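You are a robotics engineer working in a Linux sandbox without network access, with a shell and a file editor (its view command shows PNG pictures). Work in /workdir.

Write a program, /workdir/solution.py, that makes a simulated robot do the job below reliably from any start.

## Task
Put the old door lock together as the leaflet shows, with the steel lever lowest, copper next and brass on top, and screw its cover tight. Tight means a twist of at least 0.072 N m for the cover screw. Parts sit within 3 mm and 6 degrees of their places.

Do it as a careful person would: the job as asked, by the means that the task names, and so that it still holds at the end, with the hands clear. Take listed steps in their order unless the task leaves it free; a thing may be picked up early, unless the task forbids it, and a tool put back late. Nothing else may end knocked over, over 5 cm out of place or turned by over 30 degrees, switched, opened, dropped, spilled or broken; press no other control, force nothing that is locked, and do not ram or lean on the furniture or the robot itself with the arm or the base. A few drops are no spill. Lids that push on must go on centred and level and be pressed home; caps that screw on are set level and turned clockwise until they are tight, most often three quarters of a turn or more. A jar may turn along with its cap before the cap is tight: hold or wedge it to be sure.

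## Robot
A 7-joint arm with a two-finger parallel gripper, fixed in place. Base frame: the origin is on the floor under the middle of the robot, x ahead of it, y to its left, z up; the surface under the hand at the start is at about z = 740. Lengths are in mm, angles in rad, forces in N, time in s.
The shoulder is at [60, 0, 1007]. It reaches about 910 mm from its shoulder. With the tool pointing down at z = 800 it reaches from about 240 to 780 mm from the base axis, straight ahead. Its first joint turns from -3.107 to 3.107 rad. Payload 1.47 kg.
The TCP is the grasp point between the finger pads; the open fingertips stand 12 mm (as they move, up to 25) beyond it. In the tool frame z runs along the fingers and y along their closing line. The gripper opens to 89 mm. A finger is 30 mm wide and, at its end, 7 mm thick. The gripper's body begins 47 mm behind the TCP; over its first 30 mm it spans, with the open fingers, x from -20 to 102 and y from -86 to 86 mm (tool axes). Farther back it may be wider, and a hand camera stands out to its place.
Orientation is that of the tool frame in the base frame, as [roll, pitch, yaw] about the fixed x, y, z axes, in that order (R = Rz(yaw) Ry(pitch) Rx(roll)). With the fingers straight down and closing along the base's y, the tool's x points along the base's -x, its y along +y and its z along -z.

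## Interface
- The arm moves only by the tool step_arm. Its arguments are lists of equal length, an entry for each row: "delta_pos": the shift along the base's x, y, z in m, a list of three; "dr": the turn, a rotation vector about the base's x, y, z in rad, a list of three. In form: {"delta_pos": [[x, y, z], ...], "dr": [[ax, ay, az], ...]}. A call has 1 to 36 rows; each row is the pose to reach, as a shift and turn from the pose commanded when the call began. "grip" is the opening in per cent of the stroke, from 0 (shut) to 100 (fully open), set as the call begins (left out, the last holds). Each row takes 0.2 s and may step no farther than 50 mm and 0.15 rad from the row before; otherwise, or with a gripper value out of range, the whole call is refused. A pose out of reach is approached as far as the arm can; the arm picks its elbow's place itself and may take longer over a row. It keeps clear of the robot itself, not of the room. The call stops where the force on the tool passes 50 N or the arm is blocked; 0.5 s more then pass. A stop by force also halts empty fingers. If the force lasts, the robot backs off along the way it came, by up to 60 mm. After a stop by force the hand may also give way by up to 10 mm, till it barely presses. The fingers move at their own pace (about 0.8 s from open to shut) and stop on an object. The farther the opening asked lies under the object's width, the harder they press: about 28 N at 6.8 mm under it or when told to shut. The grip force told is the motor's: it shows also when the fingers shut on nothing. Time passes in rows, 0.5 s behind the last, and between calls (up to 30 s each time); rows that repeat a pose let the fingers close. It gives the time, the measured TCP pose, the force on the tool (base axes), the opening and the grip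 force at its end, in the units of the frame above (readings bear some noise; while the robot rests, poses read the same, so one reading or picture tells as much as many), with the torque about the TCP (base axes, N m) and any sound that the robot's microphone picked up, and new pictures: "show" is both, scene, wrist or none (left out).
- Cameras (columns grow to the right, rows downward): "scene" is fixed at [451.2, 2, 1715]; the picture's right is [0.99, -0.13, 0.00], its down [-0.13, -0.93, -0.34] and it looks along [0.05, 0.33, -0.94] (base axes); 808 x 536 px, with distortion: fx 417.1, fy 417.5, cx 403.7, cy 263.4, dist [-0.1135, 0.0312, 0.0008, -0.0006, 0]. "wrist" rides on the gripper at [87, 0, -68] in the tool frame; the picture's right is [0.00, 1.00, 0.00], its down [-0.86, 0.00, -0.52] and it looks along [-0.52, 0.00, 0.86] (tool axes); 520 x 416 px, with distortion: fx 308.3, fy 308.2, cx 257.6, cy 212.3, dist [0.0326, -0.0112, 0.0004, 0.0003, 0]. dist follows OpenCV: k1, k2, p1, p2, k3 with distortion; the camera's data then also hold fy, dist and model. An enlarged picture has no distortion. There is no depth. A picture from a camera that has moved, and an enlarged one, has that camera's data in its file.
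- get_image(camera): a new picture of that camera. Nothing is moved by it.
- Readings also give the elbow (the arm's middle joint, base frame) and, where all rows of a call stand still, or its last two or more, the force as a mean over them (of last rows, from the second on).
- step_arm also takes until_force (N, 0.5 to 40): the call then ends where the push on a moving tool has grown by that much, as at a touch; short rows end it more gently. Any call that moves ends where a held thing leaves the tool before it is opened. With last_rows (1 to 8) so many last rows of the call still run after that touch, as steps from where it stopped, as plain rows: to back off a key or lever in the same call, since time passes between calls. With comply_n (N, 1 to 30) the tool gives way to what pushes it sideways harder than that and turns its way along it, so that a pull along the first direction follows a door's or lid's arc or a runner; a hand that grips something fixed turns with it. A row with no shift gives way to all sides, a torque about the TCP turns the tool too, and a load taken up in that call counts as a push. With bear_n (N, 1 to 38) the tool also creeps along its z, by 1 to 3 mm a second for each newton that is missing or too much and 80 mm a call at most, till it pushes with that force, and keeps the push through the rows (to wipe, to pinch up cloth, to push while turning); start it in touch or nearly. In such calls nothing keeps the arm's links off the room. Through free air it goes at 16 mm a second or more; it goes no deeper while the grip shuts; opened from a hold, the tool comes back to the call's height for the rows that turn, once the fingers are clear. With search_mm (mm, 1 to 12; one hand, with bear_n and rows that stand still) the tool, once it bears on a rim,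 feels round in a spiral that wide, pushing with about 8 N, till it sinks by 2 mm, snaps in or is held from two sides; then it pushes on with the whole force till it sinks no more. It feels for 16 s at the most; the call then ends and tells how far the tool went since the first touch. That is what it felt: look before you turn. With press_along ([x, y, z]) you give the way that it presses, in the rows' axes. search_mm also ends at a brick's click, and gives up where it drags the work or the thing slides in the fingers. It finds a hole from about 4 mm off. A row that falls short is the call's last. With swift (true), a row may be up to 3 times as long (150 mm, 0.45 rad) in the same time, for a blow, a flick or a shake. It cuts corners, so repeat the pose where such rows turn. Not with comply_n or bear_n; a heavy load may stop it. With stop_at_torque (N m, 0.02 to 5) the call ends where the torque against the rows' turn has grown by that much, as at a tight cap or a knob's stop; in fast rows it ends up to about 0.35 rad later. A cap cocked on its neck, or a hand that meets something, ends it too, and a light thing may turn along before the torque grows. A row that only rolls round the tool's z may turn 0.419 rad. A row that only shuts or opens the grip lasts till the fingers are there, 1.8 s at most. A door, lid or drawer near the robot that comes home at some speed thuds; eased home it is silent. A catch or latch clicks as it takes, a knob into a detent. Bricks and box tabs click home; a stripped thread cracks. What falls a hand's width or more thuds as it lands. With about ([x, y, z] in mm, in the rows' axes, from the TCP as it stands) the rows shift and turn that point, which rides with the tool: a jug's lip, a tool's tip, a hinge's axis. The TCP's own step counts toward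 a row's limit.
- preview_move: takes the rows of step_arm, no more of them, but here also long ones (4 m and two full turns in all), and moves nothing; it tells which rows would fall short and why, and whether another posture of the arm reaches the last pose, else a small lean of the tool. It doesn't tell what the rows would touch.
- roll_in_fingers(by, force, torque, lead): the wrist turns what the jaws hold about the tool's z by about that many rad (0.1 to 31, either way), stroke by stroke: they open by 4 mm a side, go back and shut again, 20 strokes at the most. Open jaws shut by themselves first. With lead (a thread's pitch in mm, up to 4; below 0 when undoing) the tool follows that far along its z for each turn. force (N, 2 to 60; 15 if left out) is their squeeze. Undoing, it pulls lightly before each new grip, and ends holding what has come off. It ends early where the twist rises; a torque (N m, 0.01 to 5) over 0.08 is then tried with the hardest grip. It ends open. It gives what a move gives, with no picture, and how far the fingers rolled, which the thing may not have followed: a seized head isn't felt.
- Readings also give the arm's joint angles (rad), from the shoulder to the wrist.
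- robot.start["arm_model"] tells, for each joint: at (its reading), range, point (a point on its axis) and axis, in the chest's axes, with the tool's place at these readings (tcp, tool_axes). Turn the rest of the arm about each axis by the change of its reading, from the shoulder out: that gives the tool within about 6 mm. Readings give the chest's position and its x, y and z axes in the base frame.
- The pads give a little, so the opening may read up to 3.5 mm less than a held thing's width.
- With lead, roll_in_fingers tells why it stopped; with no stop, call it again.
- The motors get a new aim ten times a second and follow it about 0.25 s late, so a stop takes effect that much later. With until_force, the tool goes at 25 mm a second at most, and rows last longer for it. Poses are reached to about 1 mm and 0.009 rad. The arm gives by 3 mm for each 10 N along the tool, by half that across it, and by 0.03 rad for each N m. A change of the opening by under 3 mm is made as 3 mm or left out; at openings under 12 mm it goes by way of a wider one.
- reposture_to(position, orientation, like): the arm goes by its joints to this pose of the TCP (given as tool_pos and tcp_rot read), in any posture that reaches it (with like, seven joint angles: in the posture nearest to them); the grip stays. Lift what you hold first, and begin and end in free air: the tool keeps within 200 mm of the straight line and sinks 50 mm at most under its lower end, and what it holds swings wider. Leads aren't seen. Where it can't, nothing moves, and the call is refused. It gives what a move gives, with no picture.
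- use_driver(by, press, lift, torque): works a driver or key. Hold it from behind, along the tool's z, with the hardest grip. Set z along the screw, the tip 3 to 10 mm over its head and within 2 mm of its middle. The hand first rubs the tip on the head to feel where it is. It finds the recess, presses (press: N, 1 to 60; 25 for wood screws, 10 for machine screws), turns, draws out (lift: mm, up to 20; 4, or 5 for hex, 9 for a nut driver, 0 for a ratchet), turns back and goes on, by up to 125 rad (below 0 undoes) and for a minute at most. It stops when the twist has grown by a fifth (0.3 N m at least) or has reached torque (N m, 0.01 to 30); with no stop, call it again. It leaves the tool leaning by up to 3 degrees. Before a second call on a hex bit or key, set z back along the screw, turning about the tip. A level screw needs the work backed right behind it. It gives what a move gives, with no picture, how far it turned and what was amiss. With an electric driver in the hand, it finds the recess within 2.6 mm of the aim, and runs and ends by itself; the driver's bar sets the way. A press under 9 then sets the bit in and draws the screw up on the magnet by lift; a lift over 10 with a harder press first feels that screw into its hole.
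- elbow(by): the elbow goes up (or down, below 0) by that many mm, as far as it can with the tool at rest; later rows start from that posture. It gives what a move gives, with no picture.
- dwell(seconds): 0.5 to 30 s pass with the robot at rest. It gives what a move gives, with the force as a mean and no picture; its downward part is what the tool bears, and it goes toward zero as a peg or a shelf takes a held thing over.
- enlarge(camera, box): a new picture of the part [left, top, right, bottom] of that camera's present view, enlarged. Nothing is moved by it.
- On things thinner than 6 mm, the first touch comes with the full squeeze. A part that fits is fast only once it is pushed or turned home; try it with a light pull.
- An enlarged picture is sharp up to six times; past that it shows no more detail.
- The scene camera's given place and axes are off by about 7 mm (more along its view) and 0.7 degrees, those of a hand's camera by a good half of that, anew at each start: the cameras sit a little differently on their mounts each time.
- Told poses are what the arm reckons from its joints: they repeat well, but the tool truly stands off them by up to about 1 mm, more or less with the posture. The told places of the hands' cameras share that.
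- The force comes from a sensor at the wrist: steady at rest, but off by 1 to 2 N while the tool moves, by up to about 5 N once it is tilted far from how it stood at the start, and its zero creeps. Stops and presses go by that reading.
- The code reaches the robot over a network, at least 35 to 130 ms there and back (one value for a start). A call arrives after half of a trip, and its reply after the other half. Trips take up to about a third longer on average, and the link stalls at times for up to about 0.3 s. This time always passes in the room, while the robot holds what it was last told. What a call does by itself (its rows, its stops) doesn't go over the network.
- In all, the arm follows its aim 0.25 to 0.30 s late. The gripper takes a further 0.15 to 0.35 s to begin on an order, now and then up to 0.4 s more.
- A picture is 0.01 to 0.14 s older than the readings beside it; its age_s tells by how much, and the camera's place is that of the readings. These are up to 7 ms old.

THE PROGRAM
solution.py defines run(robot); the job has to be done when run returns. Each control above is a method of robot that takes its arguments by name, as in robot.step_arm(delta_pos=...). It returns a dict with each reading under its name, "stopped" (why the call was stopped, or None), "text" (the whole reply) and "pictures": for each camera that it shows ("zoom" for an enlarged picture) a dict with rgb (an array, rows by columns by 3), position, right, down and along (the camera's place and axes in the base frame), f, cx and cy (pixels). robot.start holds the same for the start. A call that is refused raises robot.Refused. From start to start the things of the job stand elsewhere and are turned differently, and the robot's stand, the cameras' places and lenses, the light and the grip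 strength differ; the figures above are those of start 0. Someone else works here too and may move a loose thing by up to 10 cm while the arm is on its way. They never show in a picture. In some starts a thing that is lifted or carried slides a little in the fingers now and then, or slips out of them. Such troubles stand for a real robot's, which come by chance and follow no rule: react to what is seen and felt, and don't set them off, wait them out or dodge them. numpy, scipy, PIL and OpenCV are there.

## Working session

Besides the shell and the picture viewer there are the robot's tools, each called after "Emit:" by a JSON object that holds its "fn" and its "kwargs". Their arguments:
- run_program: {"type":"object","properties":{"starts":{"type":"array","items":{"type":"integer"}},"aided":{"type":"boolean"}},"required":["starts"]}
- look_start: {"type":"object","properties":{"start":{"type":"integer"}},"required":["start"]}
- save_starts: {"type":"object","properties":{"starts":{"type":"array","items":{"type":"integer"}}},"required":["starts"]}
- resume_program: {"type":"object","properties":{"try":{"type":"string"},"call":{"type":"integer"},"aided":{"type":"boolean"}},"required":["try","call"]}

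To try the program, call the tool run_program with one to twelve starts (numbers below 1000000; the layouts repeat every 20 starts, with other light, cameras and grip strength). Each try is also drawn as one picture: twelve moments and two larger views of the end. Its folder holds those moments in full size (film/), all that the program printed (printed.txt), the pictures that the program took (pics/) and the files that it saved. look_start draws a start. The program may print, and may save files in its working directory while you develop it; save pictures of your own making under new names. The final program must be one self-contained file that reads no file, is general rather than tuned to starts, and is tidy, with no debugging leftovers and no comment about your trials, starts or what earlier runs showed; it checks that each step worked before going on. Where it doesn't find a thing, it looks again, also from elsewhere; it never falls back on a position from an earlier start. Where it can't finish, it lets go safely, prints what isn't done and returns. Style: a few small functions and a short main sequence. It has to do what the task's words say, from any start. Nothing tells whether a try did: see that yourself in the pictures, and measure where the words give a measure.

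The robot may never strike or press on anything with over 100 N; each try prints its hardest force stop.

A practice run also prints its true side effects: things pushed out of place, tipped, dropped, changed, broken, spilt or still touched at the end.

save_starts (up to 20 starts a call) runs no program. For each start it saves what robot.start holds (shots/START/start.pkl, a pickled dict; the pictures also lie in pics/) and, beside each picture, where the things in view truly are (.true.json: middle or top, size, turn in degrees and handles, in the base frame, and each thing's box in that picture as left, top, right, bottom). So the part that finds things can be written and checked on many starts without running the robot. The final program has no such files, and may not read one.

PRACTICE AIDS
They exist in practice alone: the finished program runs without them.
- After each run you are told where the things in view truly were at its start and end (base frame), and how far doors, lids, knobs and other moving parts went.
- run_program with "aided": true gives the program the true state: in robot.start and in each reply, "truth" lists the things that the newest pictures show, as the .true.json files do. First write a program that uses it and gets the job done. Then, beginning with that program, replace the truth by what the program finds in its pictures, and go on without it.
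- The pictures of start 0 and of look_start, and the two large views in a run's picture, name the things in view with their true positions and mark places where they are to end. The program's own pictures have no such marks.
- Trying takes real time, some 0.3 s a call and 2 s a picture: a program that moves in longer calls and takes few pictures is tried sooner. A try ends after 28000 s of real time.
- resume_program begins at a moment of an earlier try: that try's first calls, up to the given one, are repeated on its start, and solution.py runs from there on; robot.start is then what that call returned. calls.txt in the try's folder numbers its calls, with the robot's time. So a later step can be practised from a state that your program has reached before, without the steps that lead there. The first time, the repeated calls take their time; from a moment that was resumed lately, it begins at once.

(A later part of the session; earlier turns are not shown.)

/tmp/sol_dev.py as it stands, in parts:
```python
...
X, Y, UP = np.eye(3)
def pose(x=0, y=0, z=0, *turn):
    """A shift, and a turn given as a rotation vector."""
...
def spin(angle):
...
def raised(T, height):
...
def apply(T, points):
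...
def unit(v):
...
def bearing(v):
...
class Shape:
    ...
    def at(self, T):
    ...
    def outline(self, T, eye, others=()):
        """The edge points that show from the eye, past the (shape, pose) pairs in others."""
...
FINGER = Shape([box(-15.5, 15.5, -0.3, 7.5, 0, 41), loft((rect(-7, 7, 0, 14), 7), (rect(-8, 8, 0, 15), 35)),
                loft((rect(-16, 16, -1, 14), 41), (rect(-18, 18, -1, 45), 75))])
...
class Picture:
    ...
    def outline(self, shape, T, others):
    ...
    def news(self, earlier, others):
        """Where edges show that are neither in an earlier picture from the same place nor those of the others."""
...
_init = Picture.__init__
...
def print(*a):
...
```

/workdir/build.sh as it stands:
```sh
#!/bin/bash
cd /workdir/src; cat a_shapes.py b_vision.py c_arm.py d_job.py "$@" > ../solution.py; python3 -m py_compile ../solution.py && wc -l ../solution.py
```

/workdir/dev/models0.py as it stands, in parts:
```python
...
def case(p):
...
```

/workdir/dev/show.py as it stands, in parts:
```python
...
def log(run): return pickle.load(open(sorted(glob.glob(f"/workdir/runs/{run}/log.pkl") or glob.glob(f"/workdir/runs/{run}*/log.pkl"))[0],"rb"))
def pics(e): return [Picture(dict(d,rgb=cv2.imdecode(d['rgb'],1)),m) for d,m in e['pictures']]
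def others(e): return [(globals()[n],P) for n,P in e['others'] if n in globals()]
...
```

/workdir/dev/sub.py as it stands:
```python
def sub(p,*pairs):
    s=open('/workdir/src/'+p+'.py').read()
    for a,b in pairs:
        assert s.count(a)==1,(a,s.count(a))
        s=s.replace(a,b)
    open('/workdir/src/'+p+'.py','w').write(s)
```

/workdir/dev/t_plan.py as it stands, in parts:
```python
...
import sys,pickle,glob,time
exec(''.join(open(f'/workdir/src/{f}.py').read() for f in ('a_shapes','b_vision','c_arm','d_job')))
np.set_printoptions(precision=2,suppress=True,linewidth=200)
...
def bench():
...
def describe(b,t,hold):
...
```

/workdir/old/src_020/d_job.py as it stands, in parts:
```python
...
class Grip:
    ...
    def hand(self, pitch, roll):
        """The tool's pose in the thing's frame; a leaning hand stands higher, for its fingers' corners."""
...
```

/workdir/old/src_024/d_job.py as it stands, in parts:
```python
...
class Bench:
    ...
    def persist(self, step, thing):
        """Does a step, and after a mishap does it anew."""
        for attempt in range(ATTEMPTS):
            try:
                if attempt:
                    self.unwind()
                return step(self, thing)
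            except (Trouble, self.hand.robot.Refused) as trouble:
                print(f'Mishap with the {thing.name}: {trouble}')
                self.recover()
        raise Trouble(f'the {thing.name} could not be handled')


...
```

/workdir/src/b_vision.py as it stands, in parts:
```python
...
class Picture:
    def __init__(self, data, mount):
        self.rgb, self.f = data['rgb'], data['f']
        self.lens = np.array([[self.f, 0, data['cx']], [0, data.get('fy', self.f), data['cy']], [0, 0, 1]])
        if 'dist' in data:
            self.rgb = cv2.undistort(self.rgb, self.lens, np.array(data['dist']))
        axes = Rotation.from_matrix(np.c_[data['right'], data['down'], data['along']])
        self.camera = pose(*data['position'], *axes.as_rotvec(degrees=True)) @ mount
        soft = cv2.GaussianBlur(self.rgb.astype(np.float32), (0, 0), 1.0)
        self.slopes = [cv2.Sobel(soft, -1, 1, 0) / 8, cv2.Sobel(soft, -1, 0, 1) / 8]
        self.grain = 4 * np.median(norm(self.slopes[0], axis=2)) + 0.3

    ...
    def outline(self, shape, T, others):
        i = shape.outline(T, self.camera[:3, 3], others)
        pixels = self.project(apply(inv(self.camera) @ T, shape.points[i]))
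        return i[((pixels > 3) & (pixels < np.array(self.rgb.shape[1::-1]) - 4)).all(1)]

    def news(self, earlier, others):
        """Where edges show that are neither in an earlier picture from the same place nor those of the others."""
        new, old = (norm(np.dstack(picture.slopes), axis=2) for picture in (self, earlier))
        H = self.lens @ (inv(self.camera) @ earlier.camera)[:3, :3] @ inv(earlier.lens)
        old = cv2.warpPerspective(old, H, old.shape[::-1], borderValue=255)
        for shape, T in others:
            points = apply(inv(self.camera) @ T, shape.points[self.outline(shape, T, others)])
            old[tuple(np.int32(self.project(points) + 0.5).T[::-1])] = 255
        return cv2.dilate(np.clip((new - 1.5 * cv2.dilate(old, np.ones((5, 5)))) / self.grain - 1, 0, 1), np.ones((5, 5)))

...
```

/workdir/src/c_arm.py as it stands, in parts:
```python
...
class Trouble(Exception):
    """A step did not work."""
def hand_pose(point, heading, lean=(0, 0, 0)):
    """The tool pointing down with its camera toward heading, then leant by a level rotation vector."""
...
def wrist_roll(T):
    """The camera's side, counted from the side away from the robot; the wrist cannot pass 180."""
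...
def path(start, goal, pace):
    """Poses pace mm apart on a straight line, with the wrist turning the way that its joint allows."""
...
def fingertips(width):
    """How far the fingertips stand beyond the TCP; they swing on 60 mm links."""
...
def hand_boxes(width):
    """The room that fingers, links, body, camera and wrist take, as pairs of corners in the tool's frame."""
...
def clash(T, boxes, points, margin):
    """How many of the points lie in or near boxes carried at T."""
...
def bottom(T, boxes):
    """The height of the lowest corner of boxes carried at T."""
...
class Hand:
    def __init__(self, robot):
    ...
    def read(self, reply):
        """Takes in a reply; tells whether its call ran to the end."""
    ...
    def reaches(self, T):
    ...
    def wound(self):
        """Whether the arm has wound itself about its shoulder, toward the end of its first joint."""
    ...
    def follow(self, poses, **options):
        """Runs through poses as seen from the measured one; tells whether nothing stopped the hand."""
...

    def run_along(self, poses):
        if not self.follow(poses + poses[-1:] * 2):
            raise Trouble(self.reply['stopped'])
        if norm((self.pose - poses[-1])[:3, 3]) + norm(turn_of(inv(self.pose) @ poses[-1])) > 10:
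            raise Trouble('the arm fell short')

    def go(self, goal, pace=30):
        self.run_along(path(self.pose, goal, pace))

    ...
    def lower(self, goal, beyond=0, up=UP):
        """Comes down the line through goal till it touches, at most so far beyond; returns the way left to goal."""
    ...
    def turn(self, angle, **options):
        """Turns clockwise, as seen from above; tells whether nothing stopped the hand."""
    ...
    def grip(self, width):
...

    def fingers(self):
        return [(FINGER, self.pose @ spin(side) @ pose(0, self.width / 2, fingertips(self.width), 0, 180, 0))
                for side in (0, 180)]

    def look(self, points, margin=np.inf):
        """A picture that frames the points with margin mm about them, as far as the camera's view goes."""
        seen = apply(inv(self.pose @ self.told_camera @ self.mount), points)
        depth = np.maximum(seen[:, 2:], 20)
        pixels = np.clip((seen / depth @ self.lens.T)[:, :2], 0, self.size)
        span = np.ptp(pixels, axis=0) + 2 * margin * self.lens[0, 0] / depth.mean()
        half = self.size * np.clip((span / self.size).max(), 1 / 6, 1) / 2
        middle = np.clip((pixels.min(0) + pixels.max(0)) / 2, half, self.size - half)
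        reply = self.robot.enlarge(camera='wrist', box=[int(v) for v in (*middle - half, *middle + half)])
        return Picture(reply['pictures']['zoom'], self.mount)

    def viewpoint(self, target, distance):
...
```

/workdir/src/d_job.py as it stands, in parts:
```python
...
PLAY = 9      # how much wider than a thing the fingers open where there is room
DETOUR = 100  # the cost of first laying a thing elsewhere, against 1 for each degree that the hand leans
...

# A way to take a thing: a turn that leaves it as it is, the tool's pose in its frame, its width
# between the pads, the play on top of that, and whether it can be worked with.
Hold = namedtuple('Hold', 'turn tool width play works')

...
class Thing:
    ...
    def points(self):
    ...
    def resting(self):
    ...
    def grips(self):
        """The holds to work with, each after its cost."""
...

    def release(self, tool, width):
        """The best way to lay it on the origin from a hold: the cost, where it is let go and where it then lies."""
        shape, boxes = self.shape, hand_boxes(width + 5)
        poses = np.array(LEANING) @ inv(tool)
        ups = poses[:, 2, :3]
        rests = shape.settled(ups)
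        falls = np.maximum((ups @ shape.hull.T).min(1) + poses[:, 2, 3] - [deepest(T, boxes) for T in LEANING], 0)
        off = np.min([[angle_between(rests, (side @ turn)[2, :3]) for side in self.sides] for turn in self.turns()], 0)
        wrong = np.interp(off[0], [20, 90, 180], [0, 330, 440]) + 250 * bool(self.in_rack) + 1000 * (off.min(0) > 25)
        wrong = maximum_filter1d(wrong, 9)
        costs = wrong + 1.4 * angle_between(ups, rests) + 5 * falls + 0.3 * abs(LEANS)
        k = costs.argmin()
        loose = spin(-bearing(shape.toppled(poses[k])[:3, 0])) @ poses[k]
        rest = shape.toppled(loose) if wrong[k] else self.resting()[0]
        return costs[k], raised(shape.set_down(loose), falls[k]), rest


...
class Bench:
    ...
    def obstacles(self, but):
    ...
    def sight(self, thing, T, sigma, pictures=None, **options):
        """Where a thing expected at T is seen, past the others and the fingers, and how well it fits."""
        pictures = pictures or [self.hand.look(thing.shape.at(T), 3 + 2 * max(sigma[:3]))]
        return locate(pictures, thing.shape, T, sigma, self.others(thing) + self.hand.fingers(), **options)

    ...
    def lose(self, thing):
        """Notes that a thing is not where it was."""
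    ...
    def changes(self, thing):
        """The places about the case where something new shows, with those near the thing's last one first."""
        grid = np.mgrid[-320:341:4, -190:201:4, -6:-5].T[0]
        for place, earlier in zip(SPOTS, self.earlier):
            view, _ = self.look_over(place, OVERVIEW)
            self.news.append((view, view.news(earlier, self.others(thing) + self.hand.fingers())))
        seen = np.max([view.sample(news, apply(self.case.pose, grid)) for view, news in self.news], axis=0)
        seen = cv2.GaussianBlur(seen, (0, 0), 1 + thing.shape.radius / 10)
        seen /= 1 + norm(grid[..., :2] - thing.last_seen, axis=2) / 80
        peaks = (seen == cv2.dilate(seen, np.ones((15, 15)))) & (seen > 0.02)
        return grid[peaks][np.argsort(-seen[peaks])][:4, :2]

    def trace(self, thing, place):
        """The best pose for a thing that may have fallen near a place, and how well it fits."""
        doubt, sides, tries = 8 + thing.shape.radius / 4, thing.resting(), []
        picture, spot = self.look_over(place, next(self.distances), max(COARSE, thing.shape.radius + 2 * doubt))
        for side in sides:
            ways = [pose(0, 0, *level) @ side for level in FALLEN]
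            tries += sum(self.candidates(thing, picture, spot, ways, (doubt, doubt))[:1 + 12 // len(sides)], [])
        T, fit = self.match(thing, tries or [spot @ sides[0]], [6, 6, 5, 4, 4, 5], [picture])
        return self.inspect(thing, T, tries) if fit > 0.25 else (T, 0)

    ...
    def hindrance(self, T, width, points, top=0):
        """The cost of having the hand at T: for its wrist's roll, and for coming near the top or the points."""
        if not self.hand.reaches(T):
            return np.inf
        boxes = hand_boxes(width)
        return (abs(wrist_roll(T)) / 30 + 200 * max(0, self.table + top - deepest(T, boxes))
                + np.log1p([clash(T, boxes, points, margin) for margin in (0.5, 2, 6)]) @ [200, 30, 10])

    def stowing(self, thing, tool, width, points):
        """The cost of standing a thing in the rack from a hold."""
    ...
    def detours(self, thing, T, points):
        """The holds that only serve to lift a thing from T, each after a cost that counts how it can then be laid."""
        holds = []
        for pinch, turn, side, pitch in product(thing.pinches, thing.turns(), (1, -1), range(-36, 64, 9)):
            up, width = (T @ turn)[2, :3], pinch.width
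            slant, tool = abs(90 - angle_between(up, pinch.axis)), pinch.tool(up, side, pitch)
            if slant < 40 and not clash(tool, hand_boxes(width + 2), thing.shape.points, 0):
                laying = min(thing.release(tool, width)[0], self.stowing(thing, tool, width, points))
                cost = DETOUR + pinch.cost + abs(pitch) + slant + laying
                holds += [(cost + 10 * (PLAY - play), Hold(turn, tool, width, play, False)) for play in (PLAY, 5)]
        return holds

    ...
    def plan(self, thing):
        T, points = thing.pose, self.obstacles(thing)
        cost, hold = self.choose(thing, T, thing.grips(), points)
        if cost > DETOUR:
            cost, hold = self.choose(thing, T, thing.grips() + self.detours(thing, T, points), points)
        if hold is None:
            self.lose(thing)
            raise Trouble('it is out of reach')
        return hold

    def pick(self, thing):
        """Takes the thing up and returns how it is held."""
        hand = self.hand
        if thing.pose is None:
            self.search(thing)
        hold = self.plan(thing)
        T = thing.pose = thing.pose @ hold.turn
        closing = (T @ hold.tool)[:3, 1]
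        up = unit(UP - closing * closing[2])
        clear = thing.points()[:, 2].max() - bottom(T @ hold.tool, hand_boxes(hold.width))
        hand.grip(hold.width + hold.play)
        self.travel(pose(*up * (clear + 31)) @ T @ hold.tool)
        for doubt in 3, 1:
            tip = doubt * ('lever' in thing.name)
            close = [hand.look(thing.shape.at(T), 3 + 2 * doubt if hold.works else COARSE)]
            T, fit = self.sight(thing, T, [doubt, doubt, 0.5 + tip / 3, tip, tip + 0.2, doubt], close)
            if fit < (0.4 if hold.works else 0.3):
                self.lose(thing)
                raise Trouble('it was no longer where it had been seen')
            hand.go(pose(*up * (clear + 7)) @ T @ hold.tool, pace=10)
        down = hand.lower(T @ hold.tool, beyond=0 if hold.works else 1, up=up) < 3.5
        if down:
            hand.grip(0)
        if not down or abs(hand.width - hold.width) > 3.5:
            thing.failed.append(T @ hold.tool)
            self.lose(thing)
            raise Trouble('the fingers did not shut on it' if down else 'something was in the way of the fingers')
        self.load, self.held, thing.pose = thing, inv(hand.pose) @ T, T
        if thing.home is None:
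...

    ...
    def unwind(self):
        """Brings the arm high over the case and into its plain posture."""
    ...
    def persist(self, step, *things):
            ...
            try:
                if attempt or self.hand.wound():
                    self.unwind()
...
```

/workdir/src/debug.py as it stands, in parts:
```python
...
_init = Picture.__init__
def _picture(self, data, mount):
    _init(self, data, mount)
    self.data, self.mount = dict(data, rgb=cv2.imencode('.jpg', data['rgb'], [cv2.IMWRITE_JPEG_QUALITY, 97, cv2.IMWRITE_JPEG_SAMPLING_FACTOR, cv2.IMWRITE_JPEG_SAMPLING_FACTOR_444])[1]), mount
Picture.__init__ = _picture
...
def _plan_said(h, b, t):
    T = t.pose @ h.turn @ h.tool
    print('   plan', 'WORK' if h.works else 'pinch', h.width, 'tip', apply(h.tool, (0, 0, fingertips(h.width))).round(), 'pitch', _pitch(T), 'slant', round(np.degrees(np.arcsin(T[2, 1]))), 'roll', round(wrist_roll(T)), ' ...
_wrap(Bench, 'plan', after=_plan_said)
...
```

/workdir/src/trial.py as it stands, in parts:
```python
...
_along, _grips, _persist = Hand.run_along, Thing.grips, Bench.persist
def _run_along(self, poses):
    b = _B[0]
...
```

```bash
cd /workdir/dev; python - <<'E'
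from sub import sub
sub('b_vision',
("""    def __init__(self, data, mount):
        self.rgb, self.f = data['rgb'], data['f']""","""    def __init__(self, data, mount, fingers=()):
        self.rgb, self.f, self.fingers = data['rgb'], data['f'], fingers"""),
("i = shape.outline(T, self.camera[:3, 3], others)","i = shape.outline(T, self.camera[:3, 3], [*others, *self.fingers])"),
("        for shape, T in others:\n            points","        for shape, T in *others, *self.fingers:\n            points"))
sub('c_arm',
('''    def fingers(self):
        return [(FINGER, self.pose @ spin(side) @ pose(0, self.width / 2, fingertips(self.width), 0, 180, 0))
                for side in (0, 180)]

''',''),
("""        return Picture(reply['pictures']['zoom'], self.mount)
""","""        finger = pose(0, self.width / 2, fingertips(self.width), 0, 180, 0)
        fingers = [(FINGER, self.pose @ spin(side) @ finger) for side in (0, 180)]
        return Picture(reply['pictures']['zoom'], self.mount, fingers)
"""),
("""    def run_along(self, poses):
        if not self.follow(poses + poses[-1:] * 2):""","""    def run_along(self, poses, **options):
        if not self.follow(poses + poses[-1:] * 2, **options):"""),
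("""    def go(self, goal, pace=30):
        self.run_along(path(self.pose, goal, pace))""","""    def go(self, goal, pace=30, **options):
        self.run_along(path(self.pose, goal, pace), **options)"""))
sub('d_job',
("self.others(thing) + self.hand.fingers(), **options)","self.others(thing), **options)"),
("past the others and the fingers, and","past the others, and"),
("view.news(earlier, self.others(thing) + self.hand.fingers())","view.news(earlier, self.others(thing))"),
("""# A way to take a thing: a turn that leaves it as it is, the tool's pose in its frame, its width
# between the pads, the play on top of that, and whether it can be worked with.
Hold = namedtuple('Hold', 'turn tool width play works')""",
"""# A way to take a thing: a turn that leaves it as it is, the tool's pose in its frame, its width between the pads,
# the play on top of that, whether it can be worked with, and how far under that width the pads may shut.
Hold = namedtuple('Hold', 'turn tool width play works give', defaults=[False, 3.5])"""),
('''    def release(self, tool, width):''','''    def grabs(self, T):
        """Upright holds from all sides for where it lies cramped, at T; it may turn as the pads shut on it."""
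        holds = []
        for heading, shift, play in product(range(0, 360, 10), (0, 10, -10), (PLAY, 5)):
            frame = inv(T) @ hand_pose((0, 0, 0), heading)
            spans = apply(inv(frame), self.shape.hull)
            (x, y, _), width = (spans.min(0) + spans.max(0)) / 2, np.ptp(spans[:, 1])
            tool = frame @ pose(x + shift, y, spans[:, 2].max() - fingertips(width) - 0.5) if width < 65 else None
            if tool is not None and not clash(tool, hand_boxes(width + 2), self.shape.points, 0):
                cost = 2 * DETOUR + 3 * abs(shift) + width + 10 * (PLAY - play) + self.release(tool, width)[0]
                holds.append((cost, Hold(pose(), tool, width, play, give=width - 2)))
        return holds

    def release(self, tool, width):'''),
("Hold(turn, tool, width, play, False)","Hold(turn, tool, width, play)"),
("@ [200, 30, 10]","@ [400, 30, 10]"),
("thing.grips() + self.detours(thing, T, points), points)","thing.grips() + self.detours(thing, T, points) + thing.grabs(T), points)"),
("if fit > 0.25 else (T, 0)","if fit > 0.17 else (T, 0)"),
("if attempt or self.hand.wound():","if attempt:"),
('''        hold = self.plan(thing)
        T = thing.pose = thing.pose @ hold.turn
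        closing = (T @ hold.tool)[:3, 1]
        up = unit(UP - closing * closing[2])
        clear = thing.points()[:, 2].max() - bottom(T @ hold.tool, hand_boxes(hold.width))
        hand.grip(hold.width + hold.play)
''','''        if hand.wound():
            self.unwind()
        hold = self.plan(thing)
        T = thing.pose = thing.pose @ hold.turn
        closing, boxes = (T @ hold.tool)[:3, 1], hand_boxes(hold.width + hold.play)
        up = unit(UP - closing * closing[2])
        clear = thing.points()[:, 2].max() - bottom(T @ hold.tool, boxes)
        while clash(pose(*up * (clear + 7)) @ T @ hold.tool, boxes, self.obstacles(thing), 2):
            clear += 3
        thing.failed.append(T @ hold.tool)
        hand.grip(hold.width + hold.play)
'''),
('''            hand.go(pose(*up * (clear + 7)) @ T @ hold.tool, pace=10)
        down = hand.lower(T @ hold.tool, beyond=0 if hold.works else 1, up=up) < 3.5
        if down:
            hand.grip(0)
        if not down or abs(hand.width - hold.width) > 3.5:
            thing.failed.append(T @ hold.tool)
            self.lose(thing)
            raise Trouble('the fingers did not shut on it' if down else 'something was in the way of the fingers')
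''','''            hand.go(pose(*up * (clear + 7)) @ T @ hold.tool, pace=5, until_force=6)
        down = hand.lower(T @ hold.tool, beyond=0 if hold.works else 3, up=up) < 3.5
        if down:
            hand.grip(0)
        if not down or not -hold.give < hand.width - hold.width < 3.5:
            self.lose(thing)
            raise Trouble('the fingers did not shut on it' if down else 'something was in the way of the fingers')
        thing.failed.pop()
'''))
sub('debug',
("""def _picture(self, data, mount):
    _init(self, data, mount)
    self.data, self.mount = dict(data, rgb""","""def _picture(self, data, mount, fingers=()):
    _init(self, data, mount, fingers)
    self.data, self.mount = dict(data, fingers=[T for _, T in fingers], rgb"""),
("'WORK' if h.works else 'pinch', h.width,","'WORK' if h.works else 'pinch' if h.give == 3.5 else 'GRAB', round(h.width, 1),"))
sub('trial',("def _run_along(self, poses):","def _run_along(self, poses, **options):"),("    _along(self, poses)\n","    _along(self, poses, **options)\n"))
s=open('show.py').read().replace("cv2.imdecode(d['rgb'],1)),m)","cv2.imdecode(d['rgb'],1)),m,[(FINGER,T) for T in d.get('fingers',[])])"); open('show.py','w').write(s)
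E
cat t_plan.py
```

```text
"""offline: plans for things lying on their sides"""
import sys,pickle,glob,time
exec(''.join(open(f'/workdir/src/{f}.py').read() for f in ('a_shapes','b_vision','c_arm','d_job')))
np.set_printoptions(precision=2,suppress=True,linewidth=200)
class R: start=pickle.load(open('/workdir/shots/0/start.pkl','rb'))
def bench():
    b=Bench(R); b.table=740
    b.case.pose=pose(428,379,761)@spin(-45); C=b.case.pose@pose(0,0,-21)
    b.leaflet.pose=pose(657,431,740)@spin(-38); b.rails.pose=b.tray.pose=C@pose(-219.5,-76); b.rack.pose=C@pose(235,40)
    true={'latch bolt':(450,659,0,-43),'dead bolt':(300,596,0,-42),'hub':(585,406,0,-23),'steel lever':(219,481,14,-45),'copper lever':(258,520,14,-45),'brass lever':(179,441,14,-45),'cover':(526,131,0,-48),'rose':(656,323,0,-17),'screwdriver':(319,300,0,-44)}
    for t in [b.driver,*b.parts]:
        if t.in_rack: t.pose=b.rack.pose@pose(*t.in_rack)
        else: x,y,z,a=true[t.name]; t.pose=pose(x,y,740+z,0,0,a)@t.resting()[0]
        t.home=t.pose
    return b
def describe(b,t,hold):
    T=t.pose@hold.turn@hold.tool
    tip=apply(hold.tool,(0,0,fingertips(hold.width)))
    return f"{'WORK' if hold.works else 'pinch'} w{hold.width} play {hold.play} tip {tip.round()} pitch {np.degrees(np.arctan2(T[2,0],-T[2,2])):.0f} roll {wrist_roll(T):.0f}"
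if __name__=='__main__':
    b=bench(); only=sys.argv[2:] 
    for t in [b.driver,*b.parts]:
        t0=time.time(); print(t.name,'at home:',describe(b,t,b.plan(t)),'%.1fs'%(time.time()-t0))
    rng=np.random.default_rng(int(sys.argv[1]) if len(sys.argv)>1 else 0)
    for t in [*b.parts[:7],b.parts[7],b.driver,*b.parts[8:]]:
        if not(t.name in('copper lever','steel lever') or only and t.name not in only):
          for k,side in enumerate(t.resting()):
            home=t.home
            t.pose=b.case.pose@pose(-90,135,-21,0,0,rng.uniform(0,360))@side
            print(t.name,'side',k,side[2,:3])
            for step in range(4):
                t0=time.time(); hold=b.plan(t); t1=time.time()
                if hold.works and (step or t is not b.driver): print('    ',describe(b,t,hold)); break
                b.load,b.held,b.hand.width=t,inv(hold.tool),hold.width
                cost,loose,rest=t.release(hold.tool,hold.width); st=b.stowing(t,hold.tool,hold.width,b.obstacles(t))
                if st<cost:
                    H=b.rack.pose@pose(*t.in_rack)@hold.tool
                    print('    ',describe(b,t,hold),'| STOW cost %.0f lean %.0f roll %.0f %.1fs'%(st,np.degrees(np.arctan2(H[2,0],-H[2,2])),wrist_roll(H),t1-t0)); t.pose=b.rack.pose@pose(*t.in_rack); continue
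                place=b.free_place(loose,rest); H=place@loose@hold.tool
                print('    ',describe(b,t,hold),'| cost %.0f tilt %.0f fall %.0f lean %.0f rest %.0f'%(cost,angle_between(loose[2,:3],UP),apply(loose,t.shape.hull)[:,2].min(),np.degrees(np.arctan2(H[2,0],-H[2,2])),angle_between(rest[2,:3],UP)),'at',(inv(b.case.pose)@place)[:2,3],round(bearing((inv(b.case.pose)@place)[:3,0])),'%.1fs %.1fs'%(t1-t0,time.time()-t1))
                t.pose=t.home=place@rest
            t.pose=t.home=home
        if t.base: t.pose=t.base.pose@pose(*t.seat)
```

```bash
cd /workdir/dev; python - <<'E'
from sub import sub
sub('d_job',("thing.failed.pop()","thing.failed.clear()"))
E
cat > t_cramp.py <<'E'
exec(open('t_plan.py').read().split("if __name__")[0])
b=bench(); rng=np.random.default_rng(1)
for t in [b.driver,*b.parts]:
    t0=time.time(); print(t.name,'at home:',describe(b,t,b.plan(t)),'%.1fs'%(time.time()-t0))
for t in b.parts[:7]: t.pose=t.base.pose@pose(*t.seat)
for t in b.screw,b.parts[9]:
  n=0
  while n<(14 if t is b.screw else 8):
    side=t.resting()[rng.choice([0,0,0,2] if t is b.screw else 4)]
    where=pose(rng.uniform(97,133),rng.uniform(5,70),-21) if n%2 else pose(rng.uniform(-40,50),rng.uniform(-30,45),19.9)
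    T=b.case.pose@where@spin(rng.uniform(0,360))@side
    if any(o.holds(apply(inv(P),t.shape.at(raised(T,1)))).any() for o,P in b.others(t)): continue
    n+=1; t.pose=T; t0=time.time(); h=b.plan(t); H=T@h.turn@h.tool
    print(t.name,where[:3,3].round(),side[2,:3].round(),round(bearing((inv(b.case.pose)@T)[:3,2])),'GRAB' if h.give!=3.5 else '',describe(b,t,h._replace(width=round(h.width))),[int(clash(H,hand_boxes(h.width+h.play),b.obstacles(t),m)) for m in (.5,2,6)],'stow %.0f'%b.stowing(t,h.tool,h.width,b.obstacles(t)),'%.1fs'%(time.time()-t0))
  t.pose=t.base.pose@pose(*t.seat)
E
python t_cramp.py
```

```text
screwdriver at home: WORK w32 play 9 tip [148.   0.  -1.] pitch 52 roll 101 0.0s
hub at home: WORK w22 play 9 tip [0. 2. 5.] pitch 0 roll -148 0.0s
dead bolt at home: WORK w20 play 9 tip [ 3.  0. -1.] pitch 0 roll 75 0.0s
latch bolt at home: pinch w5.5 play 9 tip [39.  1. 15.] pitch 54 roll -6 0.3s
steel lever at home: WORK w25.6 play 9 tip [-25.  -1.  -2.] pitch 0 roll 70 0.0s
copper lever at home: WORK w26.7 play 9 tip [-25.  -1.  -2.] pitch 0 roll 72 0.0s
brass lever at home: WORK w28 play 9 tip [-25.  -2.  -2.] pitch 0 roll 68 0.0s
cover at home: WORK w7 play 9 tip [ 0. -4.  5.] pitch 0 roll 118 0.0s
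screw at home: WORK w8.6 play 9 tip [ 0.  0. 13.] pitch 0 roll -58 0.0s
rose at home: WORK w46 play 9 tip [ 0.  6. -1.] pitch 0 roll -13 0.0s
key at home: WORK w4 play 9 tip [ 0.  0. 48.] pitch 0 roll 113 0.0s
knob at home: WORK w50.4 play 9 tip [ 0.  0. 50.] pitch 0 roll 29 0.0s
screw [ 46. -19.  20.] [-1.  0.  0.] -18  pinch w9 play 9 tip [-10.   0.  12.] pitch 63 roll 82 [0, 0, 0] stow 70 1.8s
screw [108.  33. -21.] [-1.  0.  0.] -62 GRAB pinch w20 play 9 tip [ 4.  9. 15.] pitch -0 roll 99 [2, 4, 27] stow inf 3.9s
screw [  9. -28.  20.] [-1.  0.  0.] -89  pinch w9 play 9 tip [-10.   0.  12.] pitch 63 roll 6 [0, 1, 39] stow 70 1.4s
screw [116.  26. -21.] [-1.  0.  0.] -76 GRAB pinch w21 play 9 tip [ 3.  1. 10.] pitch 0 roll 99 [0, 4, 21] stow inf 3.4s
screw [  1. -20.  20.] [-1.  0.  0.] 145 GRAB pinch w19 play 9 tip [2. 8. 4.] pitch -0 roll 9 [0, 0, 40] stow inf 3.9s
screw [104.  22. -21.] [-1.  0.  0.] -90 GRAB pinch w21 play 9 tip [ 3. 11. 11.] pitch -0 roll 99 [0, 0, 15] stow inf 2.7s
screw [ 4. 44. 20.] [-1.  0.  0.] -14  pinch w5 play 9 tip [ 5.  5. -1.] pitch 36 roll 80 [0, 2, 16] stow inf 3.2s
screw [123.  40. -21.] [-1.  0.  0.] 100 GRAB pinch w21 play 9 tip [ 3. 10. 12.] pitch 0 roll 99 [0, 4, 24] stow inf 3.1s
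screw [47.  9. 20.] [-1.  0.  0.] 42 GRAB pinch w21 play 9 tip [ 3. -0. 10.] pitch -0 roll 53 [0, 1, 60] stow inf 3.7s
screw [119.  55. -21.] [-1.  0.  0.] -139 GRAB pinch w18 play 9 tip [ 3. -0. 10.] pitch 0 roll 99 [0, 0, 17] stow inf 3.2s
screw [-36.  10.  20.] [ 0.  0. -1.] 75  pinch w5 play 9 tip [-2.  2.  8.] pitch -9 roll -15 [0, 0, 0] stow inf 3.5s
screw [106.  60. -21.] [-1.  0.  0.] -177 GRAB pinch w9 play 9 tip [ 2. -0. -0.] pitch 0 roll 108 [0, 0, 18] stow inf 3.9s
screw [ 6. 26. 20.] [-1.  0.  0.] 53  pinch w5 play 9 tip [ 6.  6. 17.] pitch 54 roll -34 [0, 0, 33] stow inf 3.5s
screw [122.  56. -21.] [-1.  0.  0.] 69 GRAB pinch w21 play 9 tip [ 3. -1. 10.] pitch 0 roll 89 [0, 2, 29] stow inf 2.8s
key [ 32. -16.  20.] [1. 0. 0.] 29  pinch w4 play 9 tip [ 4.  0. 48.] pitch 63 roll 129 [0, 0, 0] stow 53 0.5s
key [127.  63. -21.] [ 0.  1. -0.] -122 GRAB pinch w64 play 9 tip [-4. -3. 35.] pitch 0 roll 89 [0, 1, 7] stow inf 0.9s
key [-18.  28.  20.] [1. 0. 0.] 76 GRAB pinch w63 play 9 tip [-13.   0.  33.] pitch 0 roll 57 [0, 0, 17] stow inf 0.6s
key [111.  26. -21.] [1. 0. 0.] -111 GRAB pinch w61 play 9 tip [-13.  -9.  28.] pitch 0 roll -70 [0, 0, 12] stow inf 0.8s
key [25. 19. 20.] [1. 0. 0.] 155  pinch w4 play 9 tip [ 4.  0. 48.] pitch 63 roll -112 [0, 0, 0] stow 53 0.5s
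key [118.  60. -21.] [-1.  0.  0.] -98 GRAB pinch w64 play 9 tip [ 9. -9. 34.] pitch 0 roll 108 [0, 2, 6] stow inf 1.0s
key [  7. -19.  20.] [1. 0. 0.] -13  pinch w4 play 9 tip [ 4.  0. 48.] pitch 63 roll 86 [0, 0, 0] stow 53 0.5s
key [123.  17. -21.] [1. 0. 0.] 141 GRAB pinch w55 play 9 tip [-13.  -0.  33.] pitch 0 roll 120 [0, 0, 7] stow inf 0.6s
```

```bash
cd /workdir/dev; grep -h "   plan" ../runs/024*/debug.txt | grep -v "clash \[0, 0, " | cut -c1-120 | sort | uniq -c | sort -rn | head; python - <<'E'
from sub import sub
sub('d_job',("""        for heading, shift, play in product(range(0, 360, 10), (0, 10, -10), (PLAY, 5)):
            frame = inv(T) @ hand_pose((0, 0, 0), heading)
            spans = apply(inv(frame), self.shape.hull)
            (x, y, _), width = (spans.min(0) + spans.max(0)) / 2, np.ptp(spans[:, 1])
            tool = frame @ pose(x + shift, y, spans[:, 2].max() - fingertips(width) - 0.5) if width < 65 else None
            if tool is not None and not clash(tool, hand_boxes(width + 2), self.shape.points, 0):
                cost = 2 * DETOUR + 3 * abs(shift) + width + 10 * (PLAY - play) + self.release(tool, width)[0]
                holds.append((cost, Hold(pose(), tool, width, play, give=width - 2)))
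        return holds
""","""        for heading in range(0, 360, 10):
            frame = inv(T) @ hand_pose((0, 0, 0), heading)
            spans = apply(inv(frame), self.shape.hull)
            (x, y, _), width = (spans.min(0) + spans.max(0)) / 2, np.ptp(spans[:, 1])
            if width < 70:
                tool = frame @ pose(x, y, spans[:, 2].max() - fingertips(width) - 0.5)
                cost = 2 * DETOUR + width + self.release(tool, width)[0]
                holds += [(cost + 5 * abs(shift), Hold(pose(), tool @ pose(shift), width, PLAY, give=width - 2))
                          for shift in range(-12, 13, 4)]
        return holds
"""))
E
cat >> t_cramp.py <<'E'
b=bench(); t=b.parts[2]
for c,h in t.grips():
    H=t.pose@h.turn@h.tool; print(c,b.hand.reaches(H),wrist_roll(H),[int(clash(H,hand_boxes(h.width+h.play),b.obstacles(t),m)) for m in (.5,2,6)])
E
python t_cramp.py | tail -24; grep -A1 "pick latch" ../runs/024_start40/debug.txt | cut -c1-150
```

```text
      1    plan pinch 5.5 tip [39.  5. 13.] pitch 18 slant 0 roll -1 play 9 clash [0, 1, 25] up [0. 0. 1.]
      1    plan WORK 28 tip [-25.  -2.  -2.] pitch -11 slant -4 roll 105 play 9 clash [0, 8, 52] up [ 0.18 -0.07  0.98]
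screw [ 46. -19.  20.] [-1.  0.  0.] -18  pinch w9 play 9 tip [-10.   0.  12.] pitch 63 roll 82 [0, 0, 0] stow 70 1.4s
screw [108.  33. -21.] [-1.  0.  0.] -62 GRAB pinch w20 play 9 tip [ 3.  4. 12.] pitch -0 roll 99 [0, 4, 16] stow inf 3.4s
screw [  9. -28.  20.] [-1.  0.  0.] -89  pinch w9 play 9 tip [-10.   0.  12.] pitch 63 roll 6 [0, 1, 39] stow 70 0.9s
screw [116.  26. -21.] [-1.  0.  0.] -76 GRAB pinch w21 play 9 tip [ 3.  1. 10.] pitch 0 roll 99 [0, 4, 21] stow inf 2.9s
screw [  1. -20.  20.] [-1.  0.  0.] 145 GRAB pinch w19 play 9 tip [3. 6. 5.] pitch -0 roll 9 [0, 0, 44] stow inf 3.7s
screw [104.  22. -21.] [-1.  0.  0.] -90 GRAB pinch w21 play 9 tip [ 3. 11.  9.] pitch -0 roll 109 [0, 0, 19] stow inf 2.8s
screw [ 4. 44. 20.] [-1.  0.  0.] -14  pinch w5 play 9 tip [ 5.  5. -1.] pitch 36 roll 80 [0, 2, 16] stow inf 2.8s
screw [123.  40. -21.] [-1.  0.  0.] 100 GRAB pinch w21 play 9 tip [ 3.  8. 12.] pitch 0 roll 99 [0, 0, 24] stow inf 2.9s
screw [47.  9. 20.] [-1.  0.  0.] 42 GRAB pinch w21 play 9 tip [ 3. -0. 10.] pitch -0 roll 53 [0, 1, 60] stow inf 3.5s
screw [119.  55. -21.] [-1.  0.  0.] -139 GRAB pinch w18 play 9 tip [ 3. -0. 10.] pitch 0 roll 99 [0, 0, 17] stow inf 2.8s
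screw [-36.  10.  20.] [ 0.  0. -1.] 75  pinch w5 play 9 tip [-2.  2.  8.] pitch -9 roll -15 [0, 0, 0] stow inf 3.4s
screw [106.  60. -21.] [-1.  0.  0.] -177 GRAB pinch w9 play 9 tip [ 2. -0.  2.] pitch 0 roll 108 [0, 0, 24] stow inf 3.8s
screw [ 6. 26. 20.] [-1.  0.  0.] 53  pinch w5 play 9 tip [ 6.  6. 17.] pitch 54 roll -34 [0, 0, 33] stow inf 2.6s
screw [122.  56. -21.] [-1.  0.  0.] 69 GRAB pinch w21 play 9 tip [3. 3. 9.] pitch -0 roll 99 [0, 0, 16] stow inf 2.3s
key [ 32. -16.  20.] [1. 0. 0.] 29  pinch w4 play 9 tip [ 4.  0. 48.] pitch 63 roll 129 [0, 0, 0] stow 53 0.2s
key [127.  63. -21.] [ 0.  1. -0.] -122 GRAB pinch w64 play 9 tip [-4. -3. 35.] pitch 0 roll 89 [0, 1, 7] stow inf 0.7s
key [-18.  28.  20.] [1. 0. 0.] 76 GRAB pinch w63 play 9 tip [-13.   0.  33.] pitch 0 roll 57 [0, 0, 17] stow inf 0.3s
key [111.  26. -21.] [1. 0. 0.] -111 GRAB pinch w61 play 9 tip [-13.  -7.  29.] pitch 0 roll -71 [0, 0, 17] stow inf 0.7s
key [25. 19. 20.] [1. 0. 0.] 155  pinch w4 play 9 tip [ 4.  0. 48.] pitch 63 roll -112 [0, 0, 0] stow 53 0.2s
key [118.  60. -21.] [-1.  0.  0.] -98 GRAB pinch w65 play 9 tip [ 9.  0. 31.] pitch 0 roll 99 [0, 0, 18] stow inf 0.6s
key [  7. -19.  20.] [1. 0. 0.] -13  pinch w4 play 9 tip [ 4.  0. 48.] pitch 63 roll 86 [0, 0, 0] stow 53 0.2s
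key [123.  17. -21.] [1. 0. 0.] 141 GRAB pinch w55 play 9 tip [-13.  -0.  33.] pitch 0 roll 120 [0, 0, 7] stow inf 0.3s
0 False 82.11324066583234 [0, 0, 0]
40 False 82.11324066583234 [0, 0, 0]
== pick latch bolt 456.4
   plan pinch 5.5 tip [39.  1. 15.] pitch 54 slant 0 roll -6 play 9 clash [0, 0, 0] up [ 0. -0.  1.]
--
== pick latch bolt 487.4
   plan WORK 6 tip [11.  0.  2.] pitch 0 slant 0 roll 81 play 9 clash [0, 0, 0] up [0. 0. 1.]
```

```bash
cd /workdir/dev; python - <<'E'
from sub import sub
sub('trial',(", 'rose', 'knob'}",", 'rose'}"),("('screw', 'key')","('screw', 'key', 'knob')"),("ATTEMPTS = 3","ATTEMPTS = 4"))
E
cd ..; ./build.sh debug.py trial.py; python -c "import solution"
```

```text
1536 ../solution.py
```

Emit:
{"fn": "run_program", "kwargs": {"starts": [40,44,46,49], "aided": true}}

```text
start 40: the program ran to its end; ended at 1508 s after 539 calls; force stops 0; side effects: none; picture: runs/027_start40/film.png
truly, at the start (base frame, mm): latch bolt middle [450.0, 659.0, 747.0], turned -43.0 degrees; dead bolt middle [300.0, 596.0, 748.0], turned -42.0 degrees; spindle hub middle [585.0, 406.0, 750.0], turned -23.0 degrees; steel lever middle [219.0, 481.0, 755.0], turned -45.0 degrees; copper lever middle [258.0, 520.0, 755.0], turned -45.0 degrees; brass lever middle [179.0, 441.0, 755.0], turned -45.0 degrees; lock cover middle [526.0, 131.0, 748.0], turned -48.0 degrees; knob rose middle [656.0, 323.0, 744.0], turned -17.0 degrees; door knob middle [668.0, 194.0, 781.0], turned -45.0 degrees; door key middle [612.0, 251.0, 777.0], turned -45.0 degrees; cover screw middle [566.0, 297.0, 766.0], turned -45.0 degrees; cross screwdriver middle [319.0, 300.0, 755.0], turned 136.0 degrees; acorn finial middle [21.0, 622.0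, 778.0], turned -45.0 degrees; acorn finial middle [64.0, 665.0, 778.0], turned -45.0 degrees; end post middle [113.0, 714.0, 820.0], turned -45.0 degrees; end post middle [159.0, 760.0, 820.0], turned -45.0 degrees
truly, at the end (base frame, mm): dead bolt middle [300.0, 596.0, 748.0], turned -42.0 degrees; spindle hub middle [585.0, 406.0, 750.0], turned -23.0 degrees; steel lever middle [219.0, 481.0, 755.0], turned -45.0 degrees; copper lever middle [258.0, 520.0, 755.0], turned -45.0 degrees; brass lever middle [179.0, 441.0, 755.0], turned -45.0 degrees; lock cover middle [429.0, 378.0, 785.0], turned -45.0 degrees; knob rose middle [656.0, 323.0, 744.0], turned -17.0 degrees; door knob middle [473.0, 377.0, 801.0], turned 46.0 degrees; door key middle [544.0, 220.0, 743.0], turned -173.0 degrees; cover screw middle [436.0, 390.0, 784.0], turned 101.0 degrees; cross screwdriver middle [319.0, 300.0, 755.0], turned 136.0 degrees; leaflet middle [715.0, 508.0, 873.0], turned -38.0 degrees
DROP screw share 0.75 at [ 3. 15. 55.]
Mishap with the screw: released
Mishap with the screw: the fingers did not shut on it
Mishap with the screw: it was no longer where it had been seen
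Mishap with the screw: it was no longer where it had been seen
Not done:
DROP key share 0.23 at [193.  29.  68.]
Mishap with the key: released
Mishap with the key: it was not found
Mishap with the key: it was not found
Mishap with the key: it was not found
Not done:
DROP knob share 0.23 at [271.  39.  83.]
Mishap with the knob: released
The lock is put together; its screw held 0.00 N m.

start 44: the program ran to its end; ended at 1041 s after 403 calls; force stops 0; side effects: none; picture: runs/027_start44/film.png
truly, at the start (base frame, mm): latch bolt middle [693.0, 211.0, 747.0], turned -93.0 degrees; dead bolt middle [636.0, 192.0, 748.0], turned -82.0 degrees; spindle hub middle [698.0, -226.0, 750.0], turned -57.0 degrees; steel lever middle [495.0, 185.0, 755.0], turned -90.0 degrees; copper lever middle [557.0, 185.0, 755.0], turned -89.0 degrees; brass lever middle [438.0, 185.0, 755.0], turned -90.0 degrees; lock cover middle [471.0, -289.0, 748.0], turned -78.0 degrees; knob rose middle [789.0, -243.0, 744.0], turned -80.0 degrees; door knob middle [610.0, -335.0, 781.0], turned -90.0 degrees; door key middle [610.0, -255.0, 777.0], turned -90.0 degrees; cover screw middle [610.0, -190.0, 766.0], turned -90.0 degrees; cross screwdriver middle [433.0, -53.0, 755.0], turned 91.0 degrees
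truly, at the end (base frame, mm): latch bolt middle [693.0, 211.0, 747.0], turned -93.0 degrees; dead bolt middle [636.0, 192.0, 748.0], turned -82.0 degrees; spindle hub middle [698.0, -226.0, 750.0], turned -57.0 degrees; steel lever middle [495.0, 185.0, 755.0], turned -90.0 degrees; copper lever middle [557.0, 185.0, 755.0], turned -89.0 degrees; brass lever middle [438.0, 185.0, 755.0], turned -90.0 degrees; lock cover middle [570.0, -35.0, 785.0], turned -90.0 degrees; knob rose middle [789.0, -243.0, 744.0], turned -80.0 degrees; door knob middle [600.0, -67.0, 801.0], turned -1.0 degrees; door key middle [528.0, -39.0, 794.0], turned -90.0 degrees; cover screw middle [579.0, 1.0, 779.0], turned 87.0 degrees; cross screwdriver middle [433.0, -53.0, 755.0], turned 91.0 degrees; leaflet middle [836.0, 39.0, 873.0], turned -90.0 degrees
DROP screw share 0.82 at [-8. 13. 55.]
Mishap with the screw: released
DROP key share 0.69 at [ 85. -11.  68.]
Mishap with the key: released
DROP knob share 0.68 at [122.  33.  81.]
Mishap with the knob: released
The lock is put together; its screw held 0.00 N m.

start 46: the program ran to its end; ended at 1638 s after 704 calls; force stops 0; side effects: none; picture: runs/027_start46/film.png
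truly, at the start (base frame, mm): latch bolt middle [402.0, 619.0, 747.0], turned -51.0 degrees; dead bolt middle [318.0, 559.0, 748.0], turned -32.0 degrees; spindle hub middle [598.0, 365.0, 750.0], turned -29.0 degrees; steel lever middle [219.0, 481.0, 755.0], turned -45.0 degrees; copper lever middle [256.0, 531.0, 755.0], turned -45.0 degrees; brass lever middle [179.0, 441.0, 755.0], turned -45.0 degrees; lock cover middle [544.0, 149.0, 748.0], turned -52.0 degrees; knob rose middle [674.0, 333.0, 744.0], turned -58.0 degrees; door knob middle [668.0, 194.0, 781.0], turned -45.0 degrees; door key middle [612.0, 251.0, 777.0], turned -45.0 degrees; cover screw middle [566.0, 297.0, 766.0], turned -45.0 degrees; acorn finial middle [21.0, 622.0, 778.0], turned -45.0 degrees; acorn finial middle [64.0, 665.0, 778.0], turned -45.0 degrees; cross screwdriver middle [336.0, 268.0, 755.0], turned 142.0 degrees; end post middle [113.0, 714.0, 820.0], turned -45.0 degrees
truly, at the end (base frame, mm): latch bolt middle [402.0, 619.0, 747.0], turned -51.0 degrees; dead bolt middle [318.0, 559.0, 748.0], turned -32.0 degrees; spindle hub middle [598.0, 365.0, 750.0], turned -29.0 degrees; steel lever middle [219.0, 481.0, 755.0], turned -45.0 degrees; copper lever middle [256.0, 531.0, 755.0], turned -45.0 degrees; brass lever middle [179.0, 441.0, 755.0], turned -45.0 degrees; lock cover middle [433.0, 383.0, 791.0], turned -43.0 degrees; knob rose middle [674.0, 333.0, 744.0], turned -58.0 degrees; door knob middle [652.0, 185.0, 776.0], turned -16.0 degrees; door key middle [611.0, 252.0, 777.0], turned -44.0 degrees; cover screw middle [543.0, 209.0, 743.0], turned 122.0 degrees; leaflet middle [704.0, 531.0, 873.0], turned -49.0 degrees; cross screwdriver middle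 [336.0, 268.0, 755.0], turned 142.0 degrees
DROP screw share 0.64 at [31. 19. 56.]
Mishap with the screw: released
Mishap with the screw: the fingers did not shut on it
Mishap with the screw: the fingers did not shut on it
Mishap with the screw: the fingers did not shut on it
Not done:
DROP key share 0.80 at [ 59. -22.  68.]
Mishap with the key: released
Mishap with the key: it does not go in
Mishap with the key: it does not go in
Mishap with the key: it does not go in
Not done:
DROP knob share 0.70 at [122.  33. 102.]
Mishap with the knob: released
Mishap with the knob: it is not seen in its place
Mishap with the knob: it does not go in
Mishap with the knob: it was no longer where it had been seen
Not done:
The lock is put together; its screw held 0.00 N m.

start 49: the program ran to its end; ended at 1947 s after 705 calls; force stops 0; side effects: none; picture: runs/027_start49/film.png
truly, at the start (base frame, mm): latch bolt middle [387.0, 653.0, 747.0], turned -53.0 degrees; dead bolt middle [275.0, 628.0, 748.0], turned -47.0 degrees; spindle hub middle [671.0, 331.0, 750.0], turned -60.0 degrees; steel lever middle [219.0, 481.0, 755.0], turned -45.0 degrees; copper lever middle [258.0, 520.0, 755.0], turned -45.0 degrees; brass lever middle [187.0, 435.0, 755.0], turned -48.0 degrees; lock cover middle [539.0, 135.0, 748.0], turned -65.0 degrees; knob rose middle [759.0, 316.0, 744.0], turned -71.0 degrees; door knob middle [668.0, 194.0, 781.0], turned -45.0 degrees; door key middle [612.0, 251.0, 777.0], turned -45.0 degrees; cover screw middle [566.0, 297.0, 766.0], turned -45.0 degrees; cross screwdriver middle [333.0, 290.0, 755.0], turned 130.0 degrees
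truly, at the end (base frame, mm): latch bolt middle [387.0, 653.0, 747.0], turned -53.0 degrees; dead bolt middle [275.0, 628.0, 748.0], turned -47.0 degrees; spindle hub middle [671.0, 331.0, 750.0], turned -60.0 degrees; steel lever middle [219.0, 481.0, 755.0], turned -45.0 degrees; copper lever middle [258.0, 520.0, 755.0], turned -45.0 degrees; brass lever middle [187.0, 435.0, 755.0], turned -48.0 degrees; lock cover middle [428.0, 378.0, 785.0], turned -45.0 degrees; knob rose middle [759.0, 316.0, 744.0], turned -71.0 degrees; door knob middle [472.0, 376.0, 801.0], turned -134.0 degrees; door key middle [536.0, 195.0, 743.0], turned -135.0 degrees; cover screw middle [529.0, 258.0, 743.0], turned 127.0 degrees; cross screwdriver middle [333.0, 290.0, 755.0], turned 130.0 degrees; leaflet middle [652.0, 575.0, 873.0], turned -45.0 degrees
DROP screw share 0.12 at [145.  36.  55.]
Mishap with the screw: released
Mishap with the screw: something was in the way of the fingers
Mishap with the screw: the fingers did not shut on it
Mishap with the screw: the arm fell short
Not done:
DROP key share 0.18 at [194.  27.  68.]
Mishap with the key: released
Mishap with the key: it was not found
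Mishap with the key: stopped in row 3: the held thing left the tool; the commanded pose is
Mishap with the key: the fingers did not shut on it
Not done:
DROP knob share 0.80 at [91. 31. 82.]
Mishap with the knob: released
The lock is put together; its screw held 0.00 N m.
```

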